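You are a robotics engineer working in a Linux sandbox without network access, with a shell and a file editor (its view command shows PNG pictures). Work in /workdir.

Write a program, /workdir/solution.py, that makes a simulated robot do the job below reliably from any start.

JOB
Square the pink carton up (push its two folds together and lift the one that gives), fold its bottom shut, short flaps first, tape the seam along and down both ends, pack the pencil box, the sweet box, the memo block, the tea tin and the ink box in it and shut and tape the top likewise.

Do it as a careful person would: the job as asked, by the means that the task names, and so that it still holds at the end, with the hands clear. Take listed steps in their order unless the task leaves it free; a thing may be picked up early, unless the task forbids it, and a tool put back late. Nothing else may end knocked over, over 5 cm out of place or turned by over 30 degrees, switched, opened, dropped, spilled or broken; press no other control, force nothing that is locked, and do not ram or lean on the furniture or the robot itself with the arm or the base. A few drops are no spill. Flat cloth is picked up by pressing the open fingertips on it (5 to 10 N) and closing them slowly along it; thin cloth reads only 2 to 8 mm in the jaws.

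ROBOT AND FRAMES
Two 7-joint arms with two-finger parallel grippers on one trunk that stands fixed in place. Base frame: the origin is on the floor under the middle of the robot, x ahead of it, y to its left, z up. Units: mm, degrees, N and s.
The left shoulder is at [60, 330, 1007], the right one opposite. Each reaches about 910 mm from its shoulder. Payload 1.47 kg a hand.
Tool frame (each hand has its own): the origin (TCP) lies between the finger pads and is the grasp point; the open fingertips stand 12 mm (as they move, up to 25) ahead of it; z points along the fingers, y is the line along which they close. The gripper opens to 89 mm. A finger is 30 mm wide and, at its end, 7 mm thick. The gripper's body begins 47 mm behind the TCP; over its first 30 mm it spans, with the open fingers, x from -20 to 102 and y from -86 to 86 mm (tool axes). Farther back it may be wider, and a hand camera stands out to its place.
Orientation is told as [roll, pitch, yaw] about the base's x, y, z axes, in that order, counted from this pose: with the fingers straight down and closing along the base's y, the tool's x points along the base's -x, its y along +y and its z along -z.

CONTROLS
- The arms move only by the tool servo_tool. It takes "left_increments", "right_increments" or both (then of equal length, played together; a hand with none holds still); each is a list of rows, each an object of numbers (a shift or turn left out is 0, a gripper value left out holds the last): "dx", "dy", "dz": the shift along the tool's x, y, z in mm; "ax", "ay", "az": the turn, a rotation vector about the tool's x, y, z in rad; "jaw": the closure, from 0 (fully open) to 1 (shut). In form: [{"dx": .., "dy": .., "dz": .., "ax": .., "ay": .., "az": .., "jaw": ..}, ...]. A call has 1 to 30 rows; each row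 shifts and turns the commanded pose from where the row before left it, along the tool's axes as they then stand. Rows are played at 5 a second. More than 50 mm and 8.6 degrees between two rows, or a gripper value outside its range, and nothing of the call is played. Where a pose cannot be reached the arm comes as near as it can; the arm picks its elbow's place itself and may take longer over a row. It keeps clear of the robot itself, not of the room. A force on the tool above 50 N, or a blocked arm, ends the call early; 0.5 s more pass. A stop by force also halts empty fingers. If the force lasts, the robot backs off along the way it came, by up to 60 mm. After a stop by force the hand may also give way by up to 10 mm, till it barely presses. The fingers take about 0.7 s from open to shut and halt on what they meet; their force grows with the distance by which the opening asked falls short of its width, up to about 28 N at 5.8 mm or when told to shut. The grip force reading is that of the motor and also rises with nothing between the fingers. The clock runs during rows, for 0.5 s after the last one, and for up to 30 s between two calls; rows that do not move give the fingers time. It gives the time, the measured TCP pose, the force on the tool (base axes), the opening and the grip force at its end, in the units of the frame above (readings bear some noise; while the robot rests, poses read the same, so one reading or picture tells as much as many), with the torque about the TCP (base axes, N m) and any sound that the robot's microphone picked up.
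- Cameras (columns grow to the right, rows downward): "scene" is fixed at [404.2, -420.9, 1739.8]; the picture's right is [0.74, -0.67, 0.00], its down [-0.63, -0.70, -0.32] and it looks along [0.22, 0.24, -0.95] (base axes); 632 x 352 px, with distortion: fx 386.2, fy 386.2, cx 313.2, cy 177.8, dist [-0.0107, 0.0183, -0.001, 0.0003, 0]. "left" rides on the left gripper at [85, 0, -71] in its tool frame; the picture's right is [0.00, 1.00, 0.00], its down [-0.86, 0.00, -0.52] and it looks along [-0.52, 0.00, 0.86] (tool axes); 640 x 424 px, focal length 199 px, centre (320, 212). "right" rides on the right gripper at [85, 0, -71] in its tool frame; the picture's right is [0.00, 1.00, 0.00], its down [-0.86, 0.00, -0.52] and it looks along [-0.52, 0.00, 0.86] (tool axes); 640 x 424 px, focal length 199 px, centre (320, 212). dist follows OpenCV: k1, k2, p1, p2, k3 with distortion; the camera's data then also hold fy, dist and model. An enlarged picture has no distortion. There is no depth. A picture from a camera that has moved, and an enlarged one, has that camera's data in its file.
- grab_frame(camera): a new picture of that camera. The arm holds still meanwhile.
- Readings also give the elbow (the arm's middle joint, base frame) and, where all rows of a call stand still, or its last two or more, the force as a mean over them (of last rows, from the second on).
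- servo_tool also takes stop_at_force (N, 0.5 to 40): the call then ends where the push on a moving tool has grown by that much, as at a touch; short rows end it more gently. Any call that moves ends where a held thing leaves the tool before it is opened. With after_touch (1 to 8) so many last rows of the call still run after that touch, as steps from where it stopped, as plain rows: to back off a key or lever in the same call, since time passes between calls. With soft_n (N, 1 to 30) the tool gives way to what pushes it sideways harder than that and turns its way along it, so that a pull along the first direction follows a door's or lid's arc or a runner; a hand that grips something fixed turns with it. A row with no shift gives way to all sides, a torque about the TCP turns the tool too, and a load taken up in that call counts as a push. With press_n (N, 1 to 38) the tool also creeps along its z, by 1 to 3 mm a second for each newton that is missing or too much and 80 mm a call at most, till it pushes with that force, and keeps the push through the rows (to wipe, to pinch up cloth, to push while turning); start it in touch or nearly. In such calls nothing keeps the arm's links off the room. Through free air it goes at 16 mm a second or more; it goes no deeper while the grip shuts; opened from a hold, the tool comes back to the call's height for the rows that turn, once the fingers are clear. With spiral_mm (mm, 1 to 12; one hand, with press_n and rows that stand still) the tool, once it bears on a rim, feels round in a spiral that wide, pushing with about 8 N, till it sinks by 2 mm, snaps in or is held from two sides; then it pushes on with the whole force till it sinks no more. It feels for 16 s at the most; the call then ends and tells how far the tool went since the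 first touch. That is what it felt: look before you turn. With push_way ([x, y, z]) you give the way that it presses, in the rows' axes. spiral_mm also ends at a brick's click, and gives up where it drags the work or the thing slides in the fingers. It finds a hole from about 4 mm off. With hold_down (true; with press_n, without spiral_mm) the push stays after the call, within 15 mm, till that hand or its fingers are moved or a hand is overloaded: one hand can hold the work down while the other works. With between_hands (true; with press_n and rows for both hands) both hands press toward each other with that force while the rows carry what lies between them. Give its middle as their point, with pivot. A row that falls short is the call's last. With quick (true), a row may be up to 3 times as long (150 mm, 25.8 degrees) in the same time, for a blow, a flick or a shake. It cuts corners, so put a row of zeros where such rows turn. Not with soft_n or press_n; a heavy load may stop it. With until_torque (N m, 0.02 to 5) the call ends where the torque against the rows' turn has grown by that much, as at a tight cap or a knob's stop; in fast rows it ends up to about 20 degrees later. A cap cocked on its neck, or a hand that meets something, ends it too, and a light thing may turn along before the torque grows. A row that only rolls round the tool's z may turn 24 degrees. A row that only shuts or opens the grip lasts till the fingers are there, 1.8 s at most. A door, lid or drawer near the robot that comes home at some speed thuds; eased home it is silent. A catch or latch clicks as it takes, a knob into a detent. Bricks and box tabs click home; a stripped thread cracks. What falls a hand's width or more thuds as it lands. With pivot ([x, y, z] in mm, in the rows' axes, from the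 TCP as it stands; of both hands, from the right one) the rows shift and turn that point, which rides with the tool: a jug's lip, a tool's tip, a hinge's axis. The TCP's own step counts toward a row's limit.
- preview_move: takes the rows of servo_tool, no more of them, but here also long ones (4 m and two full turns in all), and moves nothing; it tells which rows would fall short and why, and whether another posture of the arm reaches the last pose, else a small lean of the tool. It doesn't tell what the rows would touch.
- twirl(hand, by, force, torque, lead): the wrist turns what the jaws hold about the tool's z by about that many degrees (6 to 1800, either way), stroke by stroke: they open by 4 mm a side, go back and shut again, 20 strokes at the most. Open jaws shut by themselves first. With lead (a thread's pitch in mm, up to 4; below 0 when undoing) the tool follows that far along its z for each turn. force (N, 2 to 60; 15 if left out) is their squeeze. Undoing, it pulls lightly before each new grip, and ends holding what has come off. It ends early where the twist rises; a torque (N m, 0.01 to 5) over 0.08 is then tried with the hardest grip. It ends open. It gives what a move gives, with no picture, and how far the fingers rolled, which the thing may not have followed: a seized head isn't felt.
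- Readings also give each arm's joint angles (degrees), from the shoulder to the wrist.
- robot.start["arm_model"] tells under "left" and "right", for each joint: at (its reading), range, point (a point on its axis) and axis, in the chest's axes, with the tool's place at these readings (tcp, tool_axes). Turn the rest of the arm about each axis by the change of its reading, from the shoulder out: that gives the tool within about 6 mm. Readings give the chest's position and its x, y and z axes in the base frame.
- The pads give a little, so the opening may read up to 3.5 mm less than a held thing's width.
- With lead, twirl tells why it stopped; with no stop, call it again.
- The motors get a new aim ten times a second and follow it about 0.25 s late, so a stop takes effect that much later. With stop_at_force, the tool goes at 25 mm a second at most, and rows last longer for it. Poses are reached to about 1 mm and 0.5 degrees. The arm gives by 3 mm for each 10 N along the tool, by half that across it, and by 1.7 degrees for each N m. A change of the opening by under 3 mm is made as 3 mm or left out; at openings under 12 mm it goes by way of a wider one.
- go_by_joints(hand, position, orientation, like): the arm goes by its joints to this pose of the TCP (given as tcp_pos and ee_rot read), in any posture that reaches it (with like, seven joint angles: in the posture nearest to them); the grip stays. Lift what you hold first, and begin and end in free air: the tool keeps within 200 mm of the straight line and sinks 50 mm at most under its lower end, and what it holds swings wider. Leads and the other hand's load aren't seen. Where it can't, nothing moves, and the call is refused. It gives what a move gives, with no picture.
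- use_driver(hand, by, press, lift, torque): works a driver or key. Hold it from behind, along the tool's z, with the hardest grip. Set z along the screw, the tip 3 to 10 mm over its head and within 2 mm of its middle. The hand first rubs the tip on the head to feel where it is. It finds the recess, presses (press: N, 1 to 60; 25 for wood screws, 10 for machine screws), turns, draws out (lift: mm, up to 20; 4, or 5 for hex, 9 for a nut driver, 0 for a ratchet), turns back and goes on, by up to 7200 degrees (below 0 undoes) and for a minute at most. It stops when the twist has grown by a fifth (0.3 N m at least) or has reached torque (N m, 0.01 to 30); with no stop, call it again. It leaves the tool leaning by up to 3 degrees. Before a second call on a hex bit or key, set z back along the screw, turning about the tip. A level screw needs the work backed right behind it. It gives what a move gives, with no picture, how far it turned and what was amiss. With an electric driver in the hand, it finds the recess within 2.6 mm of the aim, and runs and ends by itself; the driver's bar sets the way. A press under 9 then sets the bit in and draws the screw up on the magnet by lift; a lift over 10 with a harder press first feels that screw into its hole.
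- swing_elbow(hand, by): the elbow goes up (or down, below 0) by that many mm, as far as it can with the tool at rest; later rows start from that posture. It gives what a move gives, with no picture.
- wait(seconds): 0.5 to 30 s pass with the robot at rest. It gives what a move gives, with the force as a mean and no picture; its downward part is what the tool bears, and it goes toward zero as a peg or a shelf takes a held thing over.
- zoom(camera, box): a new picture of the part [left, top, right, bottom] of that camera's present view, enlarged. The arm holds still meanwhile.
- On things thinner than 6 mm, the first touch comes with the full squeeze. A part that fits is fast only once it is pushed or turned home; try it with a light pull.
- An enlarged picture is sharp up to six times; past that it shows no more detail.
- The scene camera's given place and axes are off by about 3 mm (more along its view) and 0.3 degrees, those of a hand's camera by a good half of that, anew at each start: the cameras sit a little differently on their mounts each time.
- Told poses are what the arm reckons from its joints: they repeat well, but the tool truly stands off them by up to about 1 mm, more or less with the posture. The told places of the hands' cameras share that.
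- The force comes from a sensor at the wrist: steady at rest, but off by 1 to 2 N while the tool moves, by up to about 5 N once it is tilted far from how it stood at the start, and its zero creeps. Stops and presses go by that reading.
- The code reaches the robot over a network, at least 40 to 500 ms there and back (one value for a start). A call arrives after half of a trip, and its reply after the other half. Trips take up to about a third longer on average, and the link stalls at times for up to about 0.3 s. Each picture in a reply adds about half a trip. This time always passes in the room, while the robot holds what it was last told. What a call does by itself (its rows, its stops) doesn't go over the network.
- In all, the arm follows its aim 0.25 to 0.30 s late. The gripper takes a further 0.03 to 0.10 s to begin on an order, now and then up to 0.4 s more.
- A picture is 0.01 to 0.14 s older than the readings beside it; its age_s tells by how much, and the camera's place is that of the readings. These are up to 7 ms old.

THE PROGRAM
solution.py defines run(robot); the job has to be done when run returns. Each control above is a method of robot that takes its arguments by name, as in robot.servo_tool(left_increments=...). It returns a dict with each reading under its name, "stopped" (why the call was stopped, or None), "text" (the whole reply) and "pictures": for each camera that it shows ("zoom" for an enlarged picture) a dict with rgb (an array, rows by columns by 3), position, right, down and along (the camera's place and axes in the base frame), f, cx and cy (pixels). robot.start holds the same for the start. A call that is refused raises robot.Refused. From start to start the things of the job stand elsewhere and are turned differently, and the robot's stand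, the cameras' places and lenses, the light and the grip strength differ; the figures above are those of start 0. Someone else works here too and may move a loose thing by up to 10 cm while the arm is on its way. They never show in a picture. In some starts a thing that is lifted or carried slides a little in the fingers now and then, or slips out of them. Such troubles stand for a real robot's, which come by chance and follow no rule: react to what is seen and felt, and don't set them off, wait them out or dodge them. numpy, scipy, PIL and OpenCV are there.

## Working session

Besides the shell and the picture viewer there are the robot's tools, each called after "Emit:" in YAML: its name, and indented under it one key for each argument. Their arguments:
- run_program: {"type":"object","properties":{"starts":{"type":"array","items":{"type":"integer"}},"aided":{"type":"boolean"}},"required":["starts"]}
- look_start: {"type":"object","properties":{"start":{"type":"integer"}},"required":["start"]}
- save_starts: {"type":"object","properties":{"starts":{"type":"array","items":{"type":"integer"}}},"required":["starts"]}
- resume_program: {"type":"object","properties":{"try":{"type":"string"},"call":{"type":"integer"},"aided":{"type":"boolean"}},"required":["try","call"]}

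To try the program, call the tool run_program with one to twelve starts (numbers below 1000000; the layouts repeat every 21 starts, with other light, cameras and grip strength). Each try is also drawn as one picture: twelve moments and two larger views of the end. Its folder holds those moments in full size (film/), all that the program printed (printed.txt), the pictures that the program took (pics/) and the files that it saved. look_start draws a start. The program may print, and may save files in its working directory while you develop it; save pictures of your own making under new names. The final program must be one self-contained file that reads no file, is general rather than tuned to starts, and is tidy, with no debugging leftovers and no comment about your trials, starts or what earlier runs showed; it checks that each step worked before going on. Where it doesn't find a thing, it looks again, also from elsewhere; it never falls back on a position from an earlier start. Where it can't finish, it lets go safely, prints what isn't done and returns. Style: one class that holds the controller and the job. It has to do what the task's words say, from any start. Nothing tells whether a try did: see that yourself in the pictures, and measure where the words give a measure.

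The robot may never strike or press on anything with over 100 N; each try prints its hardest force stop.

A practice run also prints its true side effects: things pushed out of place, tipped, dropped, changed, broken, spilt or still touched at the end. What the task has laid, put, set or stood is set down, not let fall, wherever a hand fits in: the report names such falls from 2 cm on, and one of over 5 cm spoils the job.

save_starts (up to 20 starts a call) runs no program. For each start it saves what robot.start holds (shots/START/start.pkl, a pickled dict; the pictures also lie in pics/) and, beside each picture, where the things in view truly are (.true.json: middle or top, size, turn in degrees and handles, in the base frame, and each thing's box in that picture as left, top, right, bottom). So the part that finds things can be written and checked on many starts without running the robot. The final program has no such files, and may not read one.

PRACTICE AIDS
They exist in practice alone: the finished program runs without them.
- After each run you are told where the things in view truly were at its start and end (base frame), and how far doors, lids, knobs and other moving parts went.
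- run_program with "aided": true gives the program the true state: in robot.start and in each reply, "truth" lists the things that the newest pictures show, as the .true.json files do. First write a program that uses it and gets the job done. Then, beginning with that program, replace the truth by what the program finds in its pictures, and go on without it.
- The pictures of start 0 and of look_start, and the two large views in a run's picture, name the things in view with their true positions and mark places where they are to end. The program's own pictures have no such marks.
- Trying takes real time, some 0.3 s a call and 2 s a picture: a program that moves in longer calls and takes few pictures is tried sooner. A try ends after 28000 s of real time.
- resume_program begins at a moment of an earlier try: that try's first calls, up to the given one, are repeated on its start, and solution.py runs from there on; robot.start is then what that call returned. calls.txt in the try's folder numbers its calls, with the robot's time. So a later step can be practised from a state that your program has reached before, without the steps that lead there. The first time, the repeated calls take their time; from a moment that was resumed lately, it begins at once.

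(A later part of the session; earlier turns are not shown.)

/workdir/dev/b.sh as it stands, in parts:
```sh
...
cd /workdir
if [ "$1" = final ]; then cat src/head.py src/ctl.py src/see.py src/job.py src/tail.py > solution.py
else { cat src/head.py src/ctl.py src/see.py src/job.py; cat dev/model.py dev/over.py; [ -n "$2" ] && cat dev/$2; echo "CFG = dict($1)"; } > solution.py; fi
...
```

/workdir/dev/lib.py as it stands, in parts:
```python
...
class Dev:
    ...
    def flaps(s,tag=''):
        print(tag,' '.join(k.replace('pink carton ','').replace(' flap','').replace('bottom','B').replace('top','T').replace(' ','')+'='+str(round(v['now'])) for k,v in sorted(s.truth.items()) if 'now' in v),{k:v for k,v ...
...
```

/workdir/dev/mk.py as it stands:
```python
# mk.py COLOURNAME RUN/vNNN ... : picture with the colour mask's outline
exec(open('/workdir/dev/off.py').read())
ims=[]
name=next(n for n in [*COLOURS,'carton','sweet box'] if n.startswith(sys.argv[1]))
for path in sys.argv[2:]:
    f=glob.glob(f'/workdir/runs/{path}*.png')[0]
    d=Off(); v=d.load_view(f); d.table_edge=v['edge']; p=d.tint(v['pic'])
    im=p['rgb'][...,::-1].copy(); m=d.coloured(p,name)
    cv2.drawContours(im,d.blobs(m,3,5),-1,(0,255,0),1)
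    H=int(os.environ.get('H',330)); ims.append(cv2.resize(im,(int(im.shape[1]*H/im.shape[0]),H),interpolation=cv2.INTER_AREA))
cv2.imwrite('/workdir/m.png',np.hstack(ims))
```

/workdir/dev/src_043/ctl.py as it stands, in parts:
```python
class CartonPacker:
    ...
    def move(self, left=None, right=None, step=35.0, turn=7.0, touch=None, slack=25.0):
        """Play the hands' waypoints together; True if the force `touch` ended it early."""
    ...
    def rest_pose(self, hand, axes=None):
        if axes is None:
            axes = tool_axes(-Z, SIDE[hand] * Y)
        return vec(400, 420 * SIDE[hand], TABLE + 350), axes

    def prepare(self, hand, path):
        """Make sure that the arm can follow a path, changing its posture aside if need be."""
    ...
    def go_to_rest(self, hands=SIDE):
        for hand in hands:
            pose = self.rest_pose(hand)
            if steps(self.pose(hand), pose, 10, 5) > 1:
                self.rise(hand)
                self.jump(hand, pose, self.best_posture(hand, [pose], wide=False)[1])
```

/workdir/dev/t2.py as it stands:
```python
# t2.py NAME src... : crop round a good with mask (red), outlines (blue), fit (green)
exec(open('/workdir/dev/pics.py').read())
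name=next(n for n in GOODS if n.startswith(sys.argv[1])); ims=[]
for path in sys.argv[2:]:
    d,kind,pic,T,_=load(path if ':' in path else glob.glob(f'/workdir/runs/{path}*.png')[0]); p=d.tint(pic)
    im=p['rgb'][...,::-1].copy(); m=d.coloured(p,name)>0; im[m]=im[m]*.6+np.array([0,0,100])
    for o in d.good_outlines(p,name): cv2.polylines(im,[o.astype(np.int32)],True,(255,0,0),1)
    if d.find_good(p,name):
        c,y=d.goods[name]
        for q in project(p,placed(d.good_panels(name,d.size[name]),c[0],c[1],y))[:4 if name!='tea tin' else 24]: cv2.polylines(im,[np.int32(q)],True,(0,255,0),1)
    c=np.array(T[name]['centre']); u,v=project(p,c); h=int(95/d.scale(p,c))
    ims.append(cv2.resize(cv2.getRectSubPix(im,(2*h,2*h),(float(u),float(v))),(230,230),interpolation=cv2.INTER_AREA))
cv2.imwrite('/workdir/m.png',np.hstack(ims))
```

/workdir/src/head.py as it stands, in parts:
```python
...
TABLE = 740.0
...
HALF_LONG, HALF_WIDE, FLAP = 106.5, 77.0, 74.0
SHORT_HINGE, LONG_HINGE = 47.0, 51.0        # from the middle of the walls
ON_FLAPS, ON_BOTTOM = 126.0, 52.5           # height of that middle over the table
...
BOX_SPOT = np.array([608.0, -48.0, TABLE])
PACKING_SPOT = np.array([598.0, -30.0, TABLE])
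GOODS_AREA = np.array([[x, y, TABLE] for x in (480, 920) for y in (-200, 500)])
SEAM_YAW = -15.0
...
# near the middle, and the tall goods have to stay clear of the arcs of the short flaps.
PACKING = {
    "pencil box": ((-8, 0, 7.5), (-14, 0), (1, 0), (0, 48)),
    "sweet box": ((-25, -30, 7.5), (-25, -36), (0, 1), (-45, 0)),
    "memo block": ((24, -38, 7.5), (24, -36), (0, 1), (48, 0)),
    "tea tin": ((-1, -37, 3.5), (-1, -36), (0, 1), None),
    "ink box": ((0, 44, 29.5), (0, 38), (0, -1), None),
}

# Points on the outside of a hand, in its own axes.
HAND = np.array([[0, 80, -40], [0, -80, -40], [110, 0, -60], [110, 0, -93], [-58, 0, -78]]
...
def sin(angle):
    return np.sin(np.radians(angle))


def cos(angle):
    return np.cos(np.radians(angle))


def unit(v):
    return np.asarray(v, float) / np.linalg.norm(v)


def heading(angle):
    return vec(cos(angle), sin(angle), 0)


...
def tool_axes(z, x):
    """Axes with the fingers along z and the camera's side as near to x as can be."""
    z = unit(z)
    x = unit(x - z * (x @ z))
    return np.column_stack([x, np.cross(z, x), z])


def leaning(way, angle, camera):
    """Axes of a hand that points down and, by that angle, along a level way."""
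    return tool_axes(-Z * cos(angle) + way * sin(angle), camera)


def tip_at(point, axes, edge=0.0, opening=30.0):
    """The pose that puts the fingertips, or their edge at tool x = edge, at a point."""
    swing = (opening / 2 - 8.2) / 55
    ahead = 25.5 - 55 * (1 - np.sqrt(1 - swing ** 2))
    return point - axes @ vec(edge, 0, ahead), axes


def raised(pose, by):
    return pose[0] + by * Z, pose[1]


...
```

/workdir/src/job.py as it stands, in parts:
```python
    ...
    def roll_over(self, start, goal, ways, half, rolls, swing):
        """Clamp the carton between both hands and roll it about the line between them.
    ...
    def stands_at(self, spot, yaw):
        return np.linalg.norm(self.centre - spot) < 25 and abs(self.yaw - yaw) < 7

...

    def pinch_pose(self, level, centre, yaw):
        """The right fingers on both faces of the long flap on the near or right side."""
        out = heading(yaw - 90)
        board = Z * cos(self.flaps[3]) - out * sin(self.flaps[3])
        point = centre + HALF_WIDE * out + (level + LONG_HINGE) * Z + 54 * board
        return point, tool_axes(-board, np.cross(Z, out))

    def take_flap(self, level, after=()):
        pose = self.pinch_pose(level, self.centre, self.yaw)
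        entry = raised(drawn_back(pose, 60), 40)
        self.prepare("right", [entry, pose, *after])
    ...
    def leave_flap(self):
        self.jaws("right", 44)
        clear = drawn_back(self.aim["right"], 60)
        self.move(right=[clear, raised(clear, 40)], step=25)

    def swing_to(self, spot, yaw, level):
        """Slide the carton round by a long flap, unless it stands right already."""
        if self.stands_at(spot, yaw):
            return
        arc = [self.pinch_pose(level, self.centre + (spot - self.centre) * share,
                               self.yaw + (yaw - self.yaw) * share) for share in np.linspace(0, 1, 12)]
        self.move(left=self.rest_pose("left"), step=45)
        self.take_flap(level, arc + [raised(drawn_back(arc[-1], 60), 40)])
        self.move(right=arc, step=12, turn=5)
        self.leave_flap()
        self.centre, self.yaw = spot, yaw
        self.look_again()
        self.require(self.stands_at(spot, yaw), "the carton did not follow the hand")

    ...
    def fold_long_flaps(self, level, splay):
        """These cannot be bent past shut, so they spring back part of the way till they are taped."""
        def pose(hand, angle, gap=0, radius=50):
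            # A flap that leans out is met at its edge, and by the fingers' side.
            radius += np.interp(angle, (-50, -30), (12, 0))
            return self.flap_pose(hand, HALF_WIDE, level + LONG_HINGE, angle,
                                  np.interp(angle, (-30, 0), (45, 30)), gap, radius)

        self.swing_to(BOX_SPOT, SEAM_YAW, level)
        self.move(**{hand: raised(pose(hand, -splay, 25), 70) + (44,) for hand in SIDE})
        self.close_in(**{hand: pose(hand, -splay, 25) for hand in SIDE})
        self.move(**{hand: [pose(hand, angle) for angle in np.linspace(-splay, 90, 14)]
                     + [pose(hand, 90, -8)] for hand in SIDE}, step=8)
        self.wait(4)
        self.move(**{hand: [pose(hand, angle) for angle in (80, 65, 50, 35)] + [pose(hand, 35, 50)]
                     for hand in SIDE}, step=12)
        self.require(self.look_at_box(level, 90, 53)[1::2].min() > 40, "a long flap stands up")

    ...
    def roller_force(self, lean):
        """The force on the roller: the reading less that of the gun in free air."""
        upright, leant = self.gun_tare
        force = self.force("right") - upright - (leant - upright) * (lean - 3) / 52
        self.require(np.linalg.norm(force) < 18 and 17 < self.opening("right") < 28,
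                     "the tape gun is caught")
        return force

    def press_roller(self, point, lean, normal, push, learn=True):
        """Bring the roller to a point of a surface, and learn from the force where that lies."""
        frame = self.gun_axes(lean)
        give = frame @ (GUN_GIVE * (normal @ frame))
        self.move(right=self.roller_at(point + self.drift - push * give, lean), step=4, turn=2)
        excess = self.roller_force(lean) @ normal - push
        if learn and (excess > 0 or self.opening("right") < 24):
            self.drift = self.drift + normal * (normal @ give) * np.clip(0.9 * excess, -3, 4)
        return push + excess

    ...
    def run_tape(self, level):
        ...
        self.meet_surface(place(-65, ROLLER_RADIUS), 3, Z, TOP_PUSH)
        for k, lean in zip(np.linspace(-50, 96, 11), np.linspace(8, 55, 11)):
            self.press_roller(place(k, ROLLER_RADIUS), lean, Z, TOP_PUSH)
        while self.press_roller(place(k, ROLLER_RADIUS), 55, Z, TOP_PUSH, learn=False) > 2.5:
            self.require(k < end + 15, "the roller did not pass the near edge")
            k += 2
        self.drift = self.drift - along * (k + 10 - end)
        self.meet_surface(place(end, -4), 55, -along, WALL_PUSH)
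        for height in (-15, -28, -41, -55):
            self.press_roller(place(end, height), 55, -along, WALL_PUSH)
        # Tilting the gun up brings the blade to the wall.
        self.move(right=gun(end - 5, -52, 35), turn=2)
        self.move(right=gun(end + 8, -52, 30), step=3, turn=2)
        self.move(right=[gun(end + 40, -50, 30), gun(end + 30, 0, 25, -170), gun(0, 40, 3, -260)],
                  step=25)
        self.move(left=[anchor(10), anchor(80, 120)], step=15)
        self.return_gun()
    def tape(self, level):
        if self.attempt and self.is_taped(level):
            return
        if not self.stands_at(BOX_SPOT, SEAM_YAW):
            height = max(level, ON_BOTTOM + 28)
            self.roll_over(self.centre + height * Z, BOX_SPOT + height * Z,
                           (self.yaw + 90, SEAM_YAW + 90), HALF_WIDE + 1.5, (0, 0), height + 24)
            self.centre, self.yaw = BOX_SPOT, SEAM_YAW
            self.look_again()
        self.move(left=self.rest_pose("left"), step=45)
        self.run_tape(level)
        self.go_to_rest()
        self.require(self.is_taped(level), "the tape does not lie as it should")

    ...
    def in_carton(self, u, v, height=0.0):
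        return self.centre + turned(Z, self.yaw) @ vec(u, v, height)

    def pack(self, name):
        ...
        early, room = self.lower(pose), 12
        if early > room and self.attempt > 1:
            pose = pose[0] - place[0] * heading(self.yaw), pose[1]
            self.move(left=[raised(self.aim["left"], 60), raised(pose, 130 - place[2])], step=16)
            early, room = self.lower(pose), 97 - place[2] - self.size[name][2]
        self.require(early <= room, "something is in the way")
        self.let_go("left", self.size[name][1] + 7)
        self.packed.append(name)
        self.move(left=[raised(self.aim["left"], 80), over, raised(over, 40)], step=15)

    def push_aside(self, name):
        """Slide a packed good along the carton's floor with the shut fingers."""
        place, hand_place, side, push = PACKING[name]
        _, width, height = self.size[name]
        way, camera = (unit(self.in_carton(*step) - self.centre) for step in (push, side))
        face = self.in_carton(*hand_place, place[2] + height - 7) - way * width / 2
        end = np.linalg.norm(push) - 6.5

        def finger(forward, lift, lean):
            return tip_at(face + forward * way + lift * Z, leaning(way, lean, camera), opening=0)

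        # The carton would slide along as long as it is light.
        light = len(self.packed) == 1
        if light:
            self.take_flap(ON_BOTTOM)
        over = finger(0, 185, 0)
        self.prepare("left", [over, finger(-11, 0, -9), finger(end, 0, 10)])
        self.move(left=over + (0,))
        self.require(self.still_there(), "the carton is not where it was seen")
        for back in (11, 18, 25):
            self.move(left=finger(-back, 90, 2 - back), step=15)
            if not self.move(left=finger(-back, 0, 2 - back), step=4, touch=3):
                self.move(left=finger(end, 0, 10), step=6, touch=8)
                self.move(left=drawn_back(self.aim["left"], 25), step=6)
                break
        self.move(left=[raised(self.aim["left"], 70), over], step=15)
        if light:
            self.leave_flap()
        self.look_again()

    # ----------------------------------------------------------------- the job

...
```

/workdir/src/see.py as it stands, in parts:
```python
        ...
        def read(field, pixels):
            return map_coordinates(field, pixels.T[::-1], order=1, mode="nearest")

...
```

```bash
cd /workdir && python3 - <<'E'
p='src/job.py'; s=open(p).read()
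s=s.replace('''    def pinch_pose(self, level, centre, yaw):
        """The right fingers on both faces of the long flap on the near or right side."""
        out = heading(yaw - 90)
        board = Z * cos(self.flaps[3]) - out * sin(self.flaps[3])
        point = centre + HALF_WIDE * out + (level + LONG_HINGE) * Z + 54 * board
        return point, tool_axes(-board, np.cross(Z, out))

    def take_flap(self, level, after=()):
        pose = self.pinch_pose(level, self.centre, self.yaw)
        entry''','''    def pinch_pose(self, level, centre, yaw):
        """The right fingers on both faces of the long flap on the near or right side."""
        out = heading(yaw - 90)
        board = Z * cos(self.flaps[3]) - out * sin(self.flaps[3])
        point = centre + HALF_WIDE * out + (level + LONG_HINGE) * Z + 54 * board
        return point, tool_axes(-board, np.cross(Z, out))

    def take_flap(self, pose, after=()):
        entry''')
s=s.replace('''        self.move(left=self.rest_pose("left"), step=45)
        self.take_flap(level, arc + ''','''        self.go_to_rest(["left"])
        self.take_flap(arc[0], arc + ''')
s=s.replace('''        self.move(left=self.rest_pose("left"), step=45)
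        self.run_tape''','''        self.go_to_rest(["left"])
        self.run_tape''')
s=s.replace("self.swing_to(BOX_SPOT, SEAM_YAW, level)","self.swing_to(SEAM_SPOT, SEAM_YAW, level)")
s=s.replace("if not self.stands_at(BOX_SPOT, SEAM_YAW):","if not self.stands_at(SEAM_SPOT, SEAM_YAW):")
s=s.replace("self.roll_over(self.centre + height * Z, BOX_SPOT + height * Z,","self.roll_over(self.centre + height * Z, SEAM_SPOT + height * Z,")
s=s.replace("self.centre, self.yaw = BOX_SPOT, SEAM_YAW","self.centre, self.yaw = SEAM_SPOT, SEAM_YAW")
s=s.replace('''        excess = self.roller_force(lean) @ normal - push
''','''        force = self.roller_force(lean)
        excess = max(force @ normal, np.linalg.norm(force) - 2) - push
''')
s=s.replace("for height in (-15, -28, -41, -55):","for height in (-8, -13, -20, -31, -43, -55):")
s=s.replace('''        self.move(left=[raised(self.aim["left"], 80), over, raised(over, 40)], step=15)
''','''        self.move(left=[raised(self.aim["left"], 80), over, beside], step=20)
''')
old=s[s.index("    def push_aside("):s.index("    # ----------------------------------------------------------------- the job")]
new='''    def push_aside(self, name):
        """Slide a packed good along the floor with the shut fingers, while the carton is held."""
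        place, hand_place, side, push = PACKING[name]
        way, camera = (unit(self.in_carton(*step) - self.centre) for step in (push, side))
        face = self.in_carton(*hand_place, place[2] + 11) - way * self.size[name][1] / 2
        end = np.linalg.norm(push) - 12

        def finger(forward, lift):
            # Across the carton, the hand has to lean away from the walls.
            lean = np.interp(forward, (-25, 0, end), (-23, 0, 10)) if push[1] else 0
            return tip_at(face + forward * way + lift * Z, leaning(way, lean, camera), opening=0)

        self.take_flap(self.pinch_pose(ON_BOTTOM, self.in_carton(-1.2 * push[0], 0), self.yaw))
        over = finger(0, 165)
        self.prepare("left", [over, finger(-18, 0), finger(end, 0)])
        self.move(left=over + (0,))
        for back in (18, 25):
            self.move(left=finger(-back, 85), step=15)
            if not self.move(left=finger(-back, 0), step=4, touch=3):
                self.move(left=[finger(0, 0), finger(end, 0)], step=6, touch=8)
                self.move(left=(self.aim["left"][0] - 6 * way, self.aim["left"][1]))
                break
        self.move(left=[raised(self.aim["left"], 80), over], step=20)
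        self.leave_flap()
        self.look_again()

'''
s=s.replace(old,new)
open(p,'w').write(s)
p='src/head.py'; s=open(p).read()
s=s.replace('''PACKING_SPOT =''','''SEAM_SPOT = np.array([630.0, -48.0, TABLE])
PACKING_SPOT =''')
old=s[s.index("PACKING = {"):s.index("# Points on the outside of a hand")]
new='''PACKING = {
    "pencil box": ((-8, 0, 7.5), (-14, 0), (1, 0), (0, -48)),
    "sweet box": ((-25, 30, 7.5), (-25, 36), (0, -1), (-49, 0)),
    "memo block": ((24, 38, 7.5), (24, 36), (0, -1), (50, 0)),
    "tea tin": ((-2, 37, 3.5), (-2, 36), (0, -1), None),
    "ink box": ((-2, -44, 29.5), (-2, -38), (0, 1), None),
}

'''
s=s.replace(old,new); open(p,'w').write(s)
E
grep -n "rest_pose" src/job.py; dev/b.sh ''
```

```text
(no output)
```

Emit:
run_program:
  starts: [20,22,26,38,47]
  aided: true

```text
start 20: the program ran to its end; ended at 804 s after 479 calls; force stops 0; side effects: none; picture: runs/048_start20/film.png
truly, at the start (base frame, mm): pink carton middle [636.0, -166.0, 742.0], turned -67.0 degrees; pencil box middle [844.0, 98.0, 751.0], turned 56.0 degrees; pink carton inside top [595.0, -183.0, 818.0], turned -67.0 degrees; sweet box middle [694.0, 215.0, 753.0], turned 14.0 degrees; memo block middle [562.0, 175.0, 755.0], turned -114.0 degrees; tea tin middle [625.0, 80.0, 759.0], turned 139.0 degrees; ink box middle [845.0, 203.0, 760.0], turned 76.0 degrees; pink carton front bottom flap middle [554.0, -201.0, 742.0], turned to 0.0 degrees (shut 90.0, open 0.0); pink carton back bottom flap middle [613.0, -338.0, 751.0], turned to 0.0 degrees (shut 90.0, open 0.0); pink carton left bottom flap middle [546.0, -171.0, 748.0], turned to 0.0 degrees (shut 90.0, open 0.0); pink carton back wall middle [695.0, -304.0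, 751.0], turned to 178.0 degrees (shut 90.0, open 0.0); pink carton left wall middle [624.0, -138.0, 748.0], turned to 2.0 degrees (shut 90.0, open 0.0); pink carton left top flap middle [702.0, -105.0, 748.0], turned to 0.0 degrees (shut 90.0, open 0.0); pink carton front top flap middle [718.0, -131.0, 742.0], turned to 0.0 degrees (shut 90.0, open 0.0); pink carton back top flap middle [777.0, -269.0, 751.0], turned to 0.0 degrees (shut 90.0, open 0.0); blue tape gun middle [674.0, -552.0, 769.0], turned -13.0 degrees
truly, at the end (base frame, mm): pink carton middle [612.0, -120.0, 866.0], turned -18.0 degrees; pencil box middle [730.0, 403.0, 751.0], turned 0.0 degrees; pink carton inside top [636.0, -47.0, 911.0], turned -18.0 degrees; sweet box middle [549.0, 404.0, 753.0], turned 0.0 degrees; memo block middle [628.0, 404.0, 755.0], turned -180.0 degrees; tea tin middle [716.0, 320.0, 759.0], turned 131.0 degrees; ink box middle [560.0, 320.0, 760.0], turned 90.0 degrees; pink carton back bottom flap middle [644.0, -8.0, 917.0], turned to 90.5 degrees (shut 90.0, open 0.0); pink carton front bottom flap middle [624.0, -83.0, 917.0], turned to 90.4 degrees (shut 90.0, open 0.0); pink carton left bottom flap middle [569.0, -23.0, 910.0], turned to 94.6 degrees (shut 90.0, open 0.0); pink carton back wall middle [656.0, 28.0, 866.0], turned to 88.3 degrees (shut 90.0, open 0.0); pink carton right bottom flap middle [699.0, -68.0, 910.0], turned to 94.5 degrees (shut 90.0, open 0.0); pink carton left wall middle [533.0, -13.0, 866.0], turned to 91.7 degrees (shut 90.0, open 0.0); pink carton right wall middle [736.0, -79.0, 866.0], turned to 91.7 degrees (shut 90.0, open 0.0); pink carton back top flap middle [656.0, 27.0, 778.0], turned to 0.7 degrees (shut 90.0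, open 0.0); pink carton front top flap middle [613.0, -119.0, 778.0], turned to 0.2 degrees (shut 90.0, open 0.0)
truly, parts that move: pink carton front bottom flap turns from 90 (shut) to 0 (open) degrees: 0 at the start, 0 to 90.6 on the way, 90.4 at the end; pink carton back bottom flap turns from 90 (shut) to 0 (open) degrees: 0 at the start, 0 to 90.6 on the way, 90.5 at the end; pink carton left bottom flap turns from 90 (shut) to 0 (open) degrees: 0 at the start, 0 to 155.9 on the way, 94.6 at the end; pink carton back wall turns from 90 (shut) to 0 (open) degrees: 178 at the start, 45 to 178 on the way, 88.3 at the end; pink carton left wall turns from 90 (shut) to 0 (open) degrees: 2 at the start, 2 to 135 on the way, 91.7 at the end; pink carton left top flap turns from 90 (shut) to 0 (open) degrees: 0 at the start, 0 to 0 on the way, -0 at the end; pink carton front top flap turns from 90 (shut) to 0 (open) degrees: 0 at the start, -0.1 to 1.1 on the way, 0.2 at the end; pink carton back top flap turns from 90 (shut) to 0 (open) degrees: 0 at the start, 0 to 0.7 on the way, 0.7 at the end
Attempt 1 to move the goods aside failed: the sweet box was missed
Attempt 1 to fold the bottom's short flaps failed: a short flap stands up
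Attempt 2 to fold the bottom's short flaps failed: a short flap stands up
Attempt 1 to tape the bottom failed: the right arm cannot follow the way
Attempt 2 to tape the bottom failed: the right arm cannot follow the way
Attempt 3 to tape the bottom failed: the right arm cannot follow the way
Attempt 4 to tape the bottom failed: the right arm cannot follow the way
Attempt 5 to tape the bottom failed: the right arm cannot follow the way
Attempt 6 to tape the bottom failed: the right arm cannot follow the way
Attempt 7 to tape the bottom failed: the right arm cannot follow the way
Not done: tape the bottom; tip it on one end; stand it upright; bend the long top flaps out; pack the pencil box; push the pencil box aside; pack the sweet box; push the sweet box aside; pack the memo block; push the memo block aside; pack the tea tin; pack the ink box; fold the top's short flaps; fold the top's long flaps; tape the top

start 22: the program ran to its end; ended at 759 s after 400 calls; force stops 0; side effects: none; picture: runs/048_start22/film.png
truly, at the start (base frame, mm): pink carton middle [715.0, -222.0, 742.0], turned -104.0 degrees; pencil box middle [791.0, 21.0, 751.0], turned -71.0 degrees; pink carton inside top [671.0, -212.0, 818.0], turned -104.0 degrees; sweet box middle [642.0, 127.0, 753.0], turned 161.0 degrees; memo block middle [680.0, -34.0, 755.0], turned -134.0 degrees; tea tin middle [548.0, -8.0, 759.0], turned 79.0 degrees; ink box middle [731.0, 161.0, 760.0], turned 53.0 degrees; pink carton back bottom flap middle [592.0, -347.0, 751.0], turned to 0.0 degrees (shut 90.0, open 0.0); pink carton front bottom flap middle [628.0, -201.0, 742.0], turned to 0.0 degrees (shut 90.0, open 0.0); pink carton left bottom flap middle [639.0, -173.0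, 748.0], turned to 0.0 degrees (shut 90.0, open 0.0); pink carton back wall middle [678.0, -368.0, 751.0], turned to 178.0 degrees (shut 90.0, open 0.0); pink carton left wall middle [722.0, -193.0, 748.0], turned to 2.0 degrees (shut 90.0, open 0.0)
truly, at the end (base frame, mm): pink carton middle [614.0, -119.0, 866.0], turned -17.0 degrees; pencil box middle [728.0, 353.0, 751.0], turned 0.0 degrees; pink carton inside top [636.0, -45.0, 911.0], turned -17.0 degrees; sweet box middle [549.0, 352.0, 753.0], turned 180.0 degrees; memo block middle [627.0, 352.0, 755.0], turned -180.0 degrees; tea tin middle [714.0, 269.0, 759.0], turned 66.0 degrees; ink box middle [561.0, 268.0, 760.0], turned 90.0 degrees; pink carton back bottom flap middle [645.0, -7.0, 917.0], turned to 90.3 degrees (shut 90.0, open 0.0); pink carton front bottom flap middle [625.0, -82.0, 917.0], turned to 90.2 degrees (shut 90.0, open 0.0); pink carton left bottom flap middle [569.0, -24.0, 913.0], turned to 90.0 degrees (shut 90.0, open 0.0); pink carton back wall middle [656.0, 29.0, 866.0], turned to 89.3 degrees (shut 90.0, open 0.0); pink carton right bottom flap middle [701.0, -65.0, 909.0], turned to 96.1 degrees (shut 90.0, open 0.0); pink carton left wall middle [533.0, -14.0, 866.0], turned to 90.7 degrees (shut 90.0, open 0.0); pink carton right wall middle [737.0, -75.0, 866.0], turned to 90.7 degrees (shut 90.0, open 0.0); pink carton front top flap middle [614.0, -118.0, 778.0], turned to 0.5 degrees (shut 90.0, open 0.0); pink carton back top flap middle [656.0, 29.0, 778.0], turned to 0.7 degrees (shut 90.0, open 0.0)
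truly, parts that move: pink carton back bottom flap turns from 90 (shut) to 0 (open) degrees: 0 at the start, 0 to 90.3 on the way, 90.3 at the end; pink carton front bottom flap turns from 90 (shut) to 0 (open) degrees: 0 at the start, 0 to 90.3 on the way, 90.2 at the end; pink carton left bottom flap turns from 90 (shut) to 0 (open) degrees: 0 at the start, 0 to 142.3 on the way, 90 at the end; pink carton back wall turns from 90 (shut) to 0 (open) degrees: 178 at the start, 45 to 178 on the way, 89.3 at the end; pink carton left wall turns from 90 (shut) to 0 (open) degrees: 2 at the start, 2 to 135 on the way, 90.7 at the end; pink carton left top flap turns from 90 (shut) to 0 (open) degrees: 0 at the start, 0 to 0 on the way, 0 at the end; pink carton front top flap turns from 90 (shut) to 0 (open) degrees: 0 at the start, 0 to 0.5 on the way, 0.5 at the end; pink carton back top flap turns from 90 (shut) to 0 (open) degrees: 0 at the start, 0 to 1 on the way, 0.7 at the end
Attempt 1 to tape the bottom failed: the right arm cannot follow the way
Attempt 2 to tape the bottom failed: the right arm cannot follow the way
Attempt 3 to tape the bottom failed: the right arm cannot follow the way
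Attempt 4 to tape the bottom failed: the right arm cannot follow the way
Attempt 5 to tape the bottom failed: the right arm cannot follow the way
Attempt 6 to tape the bottom failed: the right arm cannot follow the way
Attempt 7 to tape the bottom failed: the right arm cannot follow the way
Not done: tape the bottom; tip it on one end; stand it upright; bend the long top flaps out; pack the pencil box; push the pencil box aside; pack the sweet box; push the sweet box aside; pack the memo block; push the memo block aside; pack the tea tin; pack the ink box; fold the top's short flaps; fold the top's long flaps; tape the top

start 26: the program ran to its end; ended at 825 s after 449 calls; force stops 0; side effects: none; picture: runs/048_start26/film.png
truly, at the start (base frame, mm): pencil box middle [823.0, 70.0, 751.0], turned -22.0 degrees; pink carton inside top [619.0, -125.0, 818.0], turned -98.0 degrees; sweet box middle [894.0, 170.0, 753.0], turned -131.0 degrees; memo block middle [646.0, 22.0, 755.0], turned -178.0 degrees; tea tin middle [589.0, 110.0, 759.0], turned 145.0 degrees; ink box middle [687.0, 217.0, 760.0], turned 55.0 degrees; pink carton front bottom flap middle [575.0, -119.0, 742.0], turned to 0.0 degrees (shut 90.0, open 0.0); pink carton back bottom flap middle [554.0, -268.0, 751.0], turned to 0.0 degrees (shut 90.0, open 0.0); pink carton left bottom flap middle [583.0, -90.0, 748.0], turned to 0.0 degrees (shut 90.0, open 0.0); pink carton left wall middle [667.0, -102.0, 748.0], turned to 2.0 degrees (shut 90.0, open 0.0); pink carton back wall middle [641.0, -280.0, 751.0], turned to 178.0 degrees (shut 90.0, open 0.0); pink carton left top flap middle [751.0, -114.0, 748.0], turned to 0.0 degrees (shut 90.0, open 0.0);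 pink carton front top flap middle [751.0, -144.0, 742.0], turned to 0.0 degrees (shut 90.0, open 0.0); pink carton back top flap middle [729.0, -293.0, 751.0], turned to 0.0 degrees (shut 90.0, open 0.0)
truly, at the end (base frame, mm): pink carton middle [615.0, -120.0, 866.0], turned -19.0 degrees; pencil box middle [727.0, 401.0, 751.0], turned 0.0 degrees; pink carton inside top [640.0, -47.0, 911.0], turned -19.0 degrees; sweet box middle [549.0, 400.0, 753.0], turned 180.0 degrees; memo block middle [628.0, 401.0, 755.0], turned 90.0 degrees; tea tin middle [715.0, 316.0, 759.0], turned 136.0 degrees; ink box middle [559.0, 316.0, 760.0], turned 0.0 degrees; pink carton back bottom flap middle [646.0, -8.0, 917.0], turned to 90.3 degrees (shut 90.0, open 0.0); pink carton front bottom flap middle [627.0, -83.0, 917.0], turned to 90.3 degrees (shut 90.0, open 0.0); pink carton left bottom flap middle [572.0, -22.0, 912.0], turned to 91.6 degrees (shut 90.0, open 0.0); pink carton back wall middle [659.0, 28.0, 866.0], turned to 87.8 degrees (shut 90.0, open 0.0); pink carton right bottom flap middle [701.0, -69.0, 913.0], turned to 90.4 degrees (shut 90.0, open 0.0); pink carton left wall middle [536.0, -12.0, 866.0], turned to 92.2 degrees (shut 90.0, open 0.0); pink carton right wall middle [738.0, -80.0, 866.0], turned to 92.2 degrees (shut 90.0, open 0.0); pink carton front top flap middle [615.0, -119.0, 778.0], turned to 0.6 degrees (shut 90.0, open 0.0); pink carton back top flap middle [659.0, 28.0, 778.0], turned to 0.3 degrees (shut 90.0, open 0.0)
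truly, parts that move: pink carton front bottom flap turns from 90 (shut) to 0 (open) degrees: 0 at the start, 0 to 90.4 on the way, 90.3 at the end; pink carton back bottom flap turns from 90 (shut) to 0 (open) degrees: 0 at the start, 0 to 90.4 on the way, 90.3 at the end; pink carton left bottom flap turns from 90 (shut) to 0 (open) degrees: 0 at the start, 0 to 152.6 on the way, 91.6 at the end; pink carton left wall turns from 90 (shut) to 0 (open) degrees: 2 at the start, 2 to 135 on the way, 92.2 at the end; pink carton back wall turns from 90 (shut) to 0 (open) degrees: 178 at the start, 45 to 178 on the way, 87.8 at the end; pink carton left top flap turns from 90 (shut) to 0 (open) degrees: 0 at the start, 0 to 0 on the way, 0 at the end; pink carton front top flap turns from 90 (shut) to 0 (open) degrees: 0 at the start, 0 to 0.6 on the way, 0.6 at the end; pink carton back top flap turns from 90 (shut) to 0 (open) degrees: 0 at the start, 0 to 1.1 on the way, 0.3 at the end
Attempt 1 to move the goods aside failed: a held thing slipped out
Attempt 1 to tape the bottom failed: the tape gun has slid
Attempt 2 to tape the bottom failed: the right arm cannot follow the way
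Attempt 3 to tape the bottom failed: the right arm cannot follow the way
Attempt 4 to tape the bottom failed: the right arm cannot follow the way
Attempt 5 to tape the bottom failed: the right arm cannot follow the way
Attempt 6 to tape the bottom failed: the right arm cannot follow the way
Attempt 7 to tape the bottom failed: the right arm cannot follow the way
Not done: tape the bottom; tip it on one end; stand it upright; bend the long top flaps out; pack the pencil box; push the pencil box aside; pack the sweet box; push the sweet box aside; pack the memo block; push the memo block aside; pack the tea tin; pack the ink box; fold the top's short flaps; fold the top's long flaps; tape the top

start 38: the program ran to its end; ended at 668 s after 398 calls; force stops 0; side effects: none; picture: runs/048_start38/film.png
truly, at the start (base frame, mm): pink carton middle [654.0, -162.0, 742.0], turned -93.0 degrees; pencil box middle [747.0, 117.0, 751.0], turned -172.0 degrees; pink carton inside top [610.0, -160.0, 818.0], turned -93.0 degrees; sweet box middle [617.0, 95.0, 753.0], turned 87.0 degrees; memo block middle [735.0, 35.0, 755.0], turned 48.0 degrees; tea tin middle [539.0, -7.0, 759.0], turned 4.0 degrees; ink box middle [650.0, 185.0, 760.0], turned 94.0 degrees; pink carton back bottom flap middle [558.0, -307.0, 751.0], turned to 0.0 degrees (shut 90.0, open 0.0); pink carton front bottom flap middle [566.0, -157.0, 742.0], turned to 0.0 degrees (shut 90.0, open 0.0); pink carton left bottom flap middle [571.0, -128.0, 748.0], turned to 0.0 degrees (shut 90.0, open 0.0); pink carton back wall middle [647.0, -311.0, 751.0], turned to 178.0 degrees (shut 90.0, open 0.0); pink carton left wall middle [656.0, -132.0, 748.0], turned to 2.0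 degrees (shut 90.0, open 0.0)
truly, at the end (base frame, mm): pink carton middle [613.0, -120.0, 866.0], turned -18.0 degrees; pencil box middle [730.0, 407.0, 751.0], turned -180.0 degrees; pink carton inside top [637.0, -47.0, 911.0], turned -18.0 degrees; sweet box middle [548.0, 408.0, 753.0], turned 0.0 degrees; memo block middle [626.0, 407.0, 755.0], turned 90.0 degrees; tea tin middle [716.0, 324.0, 759.0], turned 48.0 degrees; ink box middle [560.0, 323.0, 760.0], turned 0.0 degrees; pink carton back bottom flap middle [645.0, -9.0, 917.0], turned to 90.4 degrees (shut 90.0, open 0.0); pink carton front bottom flap middle [625.0, -84.0, 917.0], turned to 90.3 degrees (shut 90.0, open 0.0); pink carton back wall middle [657.0, 27.0, 866.0], turned to 88.9 degrees (shut 90.0, open 0.0); pink carton left bottom flap middle [570.0, -25.0, 909.0], turned to 97.1 degrees (shut 90.0, open 0.0); pink carton right bottom flap middle [700.0, -68.0, 912.0], turned to 91.1 degrees (shut 90.0, open 0.0); pink carton left wall middle [533.0, -14.0, 866.0], turned to 91.1 degrees (shut 90.0, open 0.0); pink carton right wall middle [737.0, -79.0, 866.0], turned to 91.1 degrees (shut 90.0, open 0.0); pink carton back top flap middle [657.0, 26.0, 778.0], turned to 0.8 degrees (shut 90.0, open 0.0); pink carton front top flap middle [613.0, -120.0, 778.0], turned to 0.7 degrees (shut 90.0, open 0.0)
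truly, parts that move: pink carton back bottom flap turns from 90 (shut) to 0 (open) degrees: 0 at the start, 0 to 90.4 on the way, 90.4 at the end; pink carton front bottom flap turns from 90 (shut) to 0 (open) degrees: 0 at the start, 0 to 90.3 on the way, 90.3 at the end; pink carton left bottom flap turns from 90 (shut) to 0 (open) degrees: 0 at the start, 0 to 162.2 on the way, 97.1 at the end; pink carton back wall turns from 90 (shut) to 0 (open) degrees: 178 at the start, 45 to 178 on the way, 88.9 at the end; pink carton left wall turns from 90 (shut) to 0 (open) degrees: 2 at the start, 2 to 135 on the way, 91.1 at the end; pink carton back top flap turns from 90 (shut) to 0 (open) degrees: 0 at the start, 0 to 1.3 on the way, 0.8 at the end; pink carton left top flap turns from 90 (shut) to 0 (open) degrees: 0 at the start, 0 to 0 on the way, 0 at the end; pink carton front top flap turns from 90 (shut) to 0 (open) degrees: 0 at the start, 0 to 1.1 on the way, 0.7 at the end
Attempt 1 to tape the bottom failed: the right arm cannot follow the way
Attempt 2 to tape the bottom failed: the right arm cannot follow the way
Attempt 3 to tape the bottom failed: the right arm cannot follow the way
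Attempt 4 to tape the bottom failed: the right arm cannot follow the way
Attempt 5 to tape the bottom failed: the right arm cannot follow the way
Attempt 6 to tape the bottom failed: the right arm cannot follow the way
Attempt 7 to tape the bottom failed: the right arm cannot follow the way
Not done: tape the bottom; tip it on one end; stand it upright; bend the long top flaps out; pack the pencil box; push the pencil box aside; pack the sweet box; push the sweet box aside; pack the memo block; push the memo block aside; pack the tea tin; pack the ink box; fold the top's short flaps; fold the top's long flaps; tape the top

start 47: the program ran to its end; ended at 773 s after 421 calls; force stops 0; side effects: none; picture: runs/048_start47/film.png
truly, at the start (base frame, mm): pencil box middle [823.0, 70.0, 751.0], turned -22.0 degrees; pink carton inside top [619.0, -125.0, 818.0], turned -98.0 degrees; sweet box middle [894.0, 170.0, 753.0], turned -131.0 degrees; memo block middle [646.0, 22.0, 755.0], turned -178.0 degrees; tea tin middle [589.0, 110.0, 759.0], turned 145.0 degrees; ink box middle [687.0, 217.0, 760.0], turned 55.0 degrees; pink carton back bottom flap middle [554.0, -268.0, 751.0], turned to 0.0 degrees (shut 90.0, open 0.0); pink carton right bottom flap middle [553.0, -298.0, 744.0], turned to -0.0 degrees (shut 90.0, open 0.0); pink carton front bottom flap middle [575.0, -119.0, 742.0], turned to 0.0 degrees (shut 90.0, open 0.0); pink carton left bottom flap middle [583.0, -90.0, 748.0], turned to 0.0 degrees (shut 90.0, open 0.0); pink carton back wall middle [641.0, -280.0, 751.0], turned to 178.0 degrees (shut 90.0, open 0.0); pink carton right wall middle [637.0, -310.0, 744.0], turned to 2.0 degrees (shut 90.0, open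 0.0); pink carton left wall middle [667.0, -102.0, 748.0], turned to 2.0 degrees (shut 90.0, open 0.0); pink carton back top flap middle [729.0, -293.0, 751.0], turned to 0.0 degrees (shut 90.0, open 0.0); pink carton right top flap middle [721.0, -322.0, 744.0], turned to -0.0 degrees (shut 90.0, open 0.0)
truly, at the end (base frame, mm): pink carton middle [613.0, -118.0, 866.0], turned -18.0 degrees; pencil box middle [726.0, 402.0, 751.0], turned 0.0 degrees; pink carton inside top [636.0, -45.0, 911.0], turned -18.0 degrees; sweet box middle [549.0, 404.0, 753.0], turned 180.0 degrees; memo block middle [626.0, 403.0, 755.0], turned 90.0 degrees; tea tin middle [713.0, 319.0, 759.0], turned 117.0 degrees; ink box middle [560.0, 318.0, 760.0], turned 90.0 degrees; pink carton back bottom flap middle [646.0, -8.0, 917.0], turned to 90.3 degrees (shut 90.0, open 0.0); pink carton front bottom flap middle [625.0, -82.0, 917.0], turned to 90.3 degrees (shut 90.0, open 0.0); pink carton left bottom flap middle [570.0, -23.0, 913.0], turned to 90.7 degrees (shut 90.0, open 0.0); pink carton back wall middle [657.0, 29.0, 866.0], turned to 89.0 degrees (shut 90.0, open 0.0); pink carton right bottom flap middle [700.0, -67.0, 913.0], turned to 90.9 degrees (shut 90.0, open 0.0); pink carton left wall middle [533.0, -12.0, 866.0], turned to 91.0 degrees (shut 90.0, open 0.0); pink carton right wall middle [737.0, -78.0, 866.0], turned to 91.0 degrees (shut 90.0, open 0.0); pink carton front top flap middle [613.0, -118.0, 778.0], turned to 0.3 degrees (shut 90.0, open 0.0); pink carton back top flap middle [657.0, 28.0, 778.0], turned to 1.1 degrees (shut 90.0, open 0.0)
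truly, parts that move: pink carton back bottom flap turns from 90 (shut) to 0 (open) degrees: 0 at the start, 0 to 90.4 on the way, 90.3 at the end; pink carton right bottom flap turns from 90 (shut) to 0 (open) degrees: -0 at the start, -0 to 151.5 on the way, 90.9 at the end; pink carton front bottom flap turns from 90 (shut) to 0 (open) degrees: 0 at the start, 0 to 90.4 on the way, 90.3 at the end; pink carton left bottom flap turns from 90 (shut) to 0 (open) degrees: 0 at the start, 0 to 151.2 on the way, 90.7 at the end; pink carton back wall turns from 90 (shut) to 0 (open) degrees: 178 at the start, 45 to 178 on the way, 89 at the end; pink carton right wall turns from 90 (shut) to 0 (open) degrees: 2 at the start, 2 to 135 on the way, 91 at the end; pink carton left wall turns from 90 (shut) to 0 (open) degrees: 2 at the start, 2 to 135 on the way, 91 at the end; pink carton back top flap turns from 90 (shut) to 0 (open) degrees: 0 at the start, 0 to 1.2 on the way, 1.1 at the end
Attempt 1 to tape the bottom failed: the tape gun has slid
Attempt 2 to tape the bottom failed: the right arm cannot follow the way
Attempt 3 to tape the bottom failed: the right arm cannot follow the way
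Attempt 4 to tape the bottom failed: the right arm cannot follow the way
Attempt 5 to tape the bottom failed: the right arm cannot follow the way
Attempt 6 to tape the bottom failed: the right arm cannot follow the way
Attempt 7 to tape the bottom failed: the right arm cannot follow the way
Not done: tape the bottom; tip it on one end; stand it upright; bend the long top flaps out; pack the pencil box; push the pencil box aside; pack the sweet box; push the sweet box aside; pack the memo block; push the memo block aside; pack the tea tin; pack the ink box; fold the top's short flaps; fold the top's long flaps; tape the top
```

```bash
cd /workdir && ls && ls runs | tail -12 && cat dev/l.sh && dev/l.sh 048_start22 'STAGE 7' | tail -50
```

```text
__pycache__
dev
g0.png
g1.png
m.png
m1.png
m12.png
m13.png
m16.png
m2.png
m3.png
pics
runs
shots
solution.py
src
start0
043_start7
044_start7
045_start0
045_start12
045_start13
045_start16
045_start20
048_start20
048_start22
048_start26
048_start38
048_start47
#!/bin/bash
# l.sh [run|last] [from-pattern]: compact log
d=$( [ -z "$1" -o "$1" = last ] && ls -d /workdir/runs/* | tail -1 || ls -d /workdir/runs/$1* | head -1 )
sed -n "/${2:-.}/,/${3:-@@@}/p" $d/log.txt | sed 's/ L\[-\?[01], -\?[01], -\?[01]\]//; s/ R\[-\?[01], -\?[01], -\?[01]\]//; s/, /,/g; s/the held thing left the tool.*/held/' | grep -vE '^[0-9]+ t[0-9]+ [a-z_]+:[0-9]+ [LRlrw]+ w[0-9]+/[0-9]+$' | grep -v '^ *[~^]*$' | { [ -n "$P" ] && cat || grep -vE '^     k|press_roller:'; } | cut -c1-${W:-150}
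334 t674 back_off:1701 R L[-2,0,1] w88/89
335 t675 back_off:1701 R L[-2,0,1] w88/89
339 t684 watch:803 LR L[-2,0,0] w88/89
  > v081_look_at_box_r [634,-46] -17 [82,92,90,90] e[-2,0]0.3 B[l90 r96 f90 b90] T[l0 r-0 f0 b1]  q0.78
343 t687 watch:803 LR L[-2,0,0] w88/89
  > v084_look_at_box_r [634,-46] -17 [90,89,90,91] e[-2,-1]0.3 B[l90 r96 f90 b90] T[l0 r-0 f0 b1]  q0.77
  > v085_is_taped_l tape True
  at tape:1579 is_taped:959 prepare:414
  !! Attempt 5 to tape the bottom failed: the right arm cannot follow the way
348 t690 let_go:1062 L L[-2,0,0] w88/89
349 t692 back_off:1701 L L[-2,0,1] w88/89
350 t693 back_off:1701 L L[-2,0,0] w88/89 | left OOR: row 3 (row 3: the arm is stretched; short by 15.0 mm and 0.0 degrees)
351 t695 back_off:1701 L L[-2,0,0] w88/89
352 t696 let_go:1062 R L[-2,1,0] w88/89
353 t697 back_off:1701 R L[-2,0,0] w88/88
354 t699 back_off:1701 R L[-2,0,0] w88/89
355 t700 back_off:1701 R L[-2,0,0] w88/89
  > v088_look_at_box_r [634,-46] -16 [82,90,90,90] e[-2,-1]0.6 B[l90 r96 f90 b90] T[l0 r-0 f0 b1]  q0.79
362 t711 watch:803 LR L[-2,0,0] w88/89
  > v091_look_at_box_r [634,-46] -17 [82,90,90,90] e[-2,0]0.4 B[l90 r96 f90 b90] T[l0 r-0 f0 b1]  q0.76
  > v092_is_taped_l tape True
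  at tape:1579 is_taped:959 prepare:414
  !! Attempt 6 to tape the bottom failed: the right arm cannot follow the way
367 t715 let_go:1062 L L[-2,0,0] w88/89
368 t716 back_off:1701 L L[-2,0,0] w88/89
369 t717 back_off:1701 L L[-2,0,0] w88/89 | left OOR: row 3 (row 3: the arm is stretched; short by 14.0 mm and 0.0 degrees)
370 t719 back_off:1701 L L[-2,0,0] w88/89
371 t720 let_go:1062 R L[-2,1,0] w88/89
372 t722 back_off:1701 R L[-2,0,0] w88/89
373 t723 back_off:1701 R L[-2,0,0] w88/89
374 t724 back_off:1701 R L[-2,1,0] w88/89
377 t733 watch:803 LR L[-2,0,0] w88/89
  > v095_look_at_box_r [634,-46] -17 [82,89,90,90] e[-2,-1]0.3 B[l90 r96 f90 b90] T[l0 r-0 f0 b1]  q0.76
381 t736 watch:803 LR L[-2,1,0] w88/89
  > v098_look_at_box_r [634,-46] -17 [90,90,90,90] e[-2,0]0.5 B[l90 r96 f90 b90] T[l0 r-0 f0 b1]  q0.79
  > v099_is_taped_l tape True
  at tape:1579 is_taped:959 prepare:414
  !! Attempt 7 to tape the bottom failed: the right arm cannot follow the way
386 t740 let_go:1062 L L[-2,0,0] w88/89
387 t741 back_off:1701 L L[-2,0,0] w88/89
388 t742 back_off:1701 L w88/89 | left OOR: row 3 (row 3: the arm is stretched; short by 15.0 mm and 0.0 degrees)
389 t744 back_off:1701 L L[-2,0,1] w88/89
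390 t745 let_go:1062 R L[-2,0,0] w88/89
391 t747 back_off:1701 R L[-2,0,0] w88/89
392 t748 back_off:1701 R L[-2,1,0] w88/89
393 t749 back_off:1701 R L[-2,1,0] w88/89
  !! Not done: tape the bottom; tip it on one end; stand it upright; bend the long top flaps out; pack the pencil box; push the pencil box aside; pack
396 t757 watch:803 LR L[-2,0,0] w88/89
  > 100end front[614,-119,866] yaw-17 tilt90 in[636,-45,911] tube91 B[l90 r96 f90 b90] T[l0 r-0 f0 b1] 
== END
```

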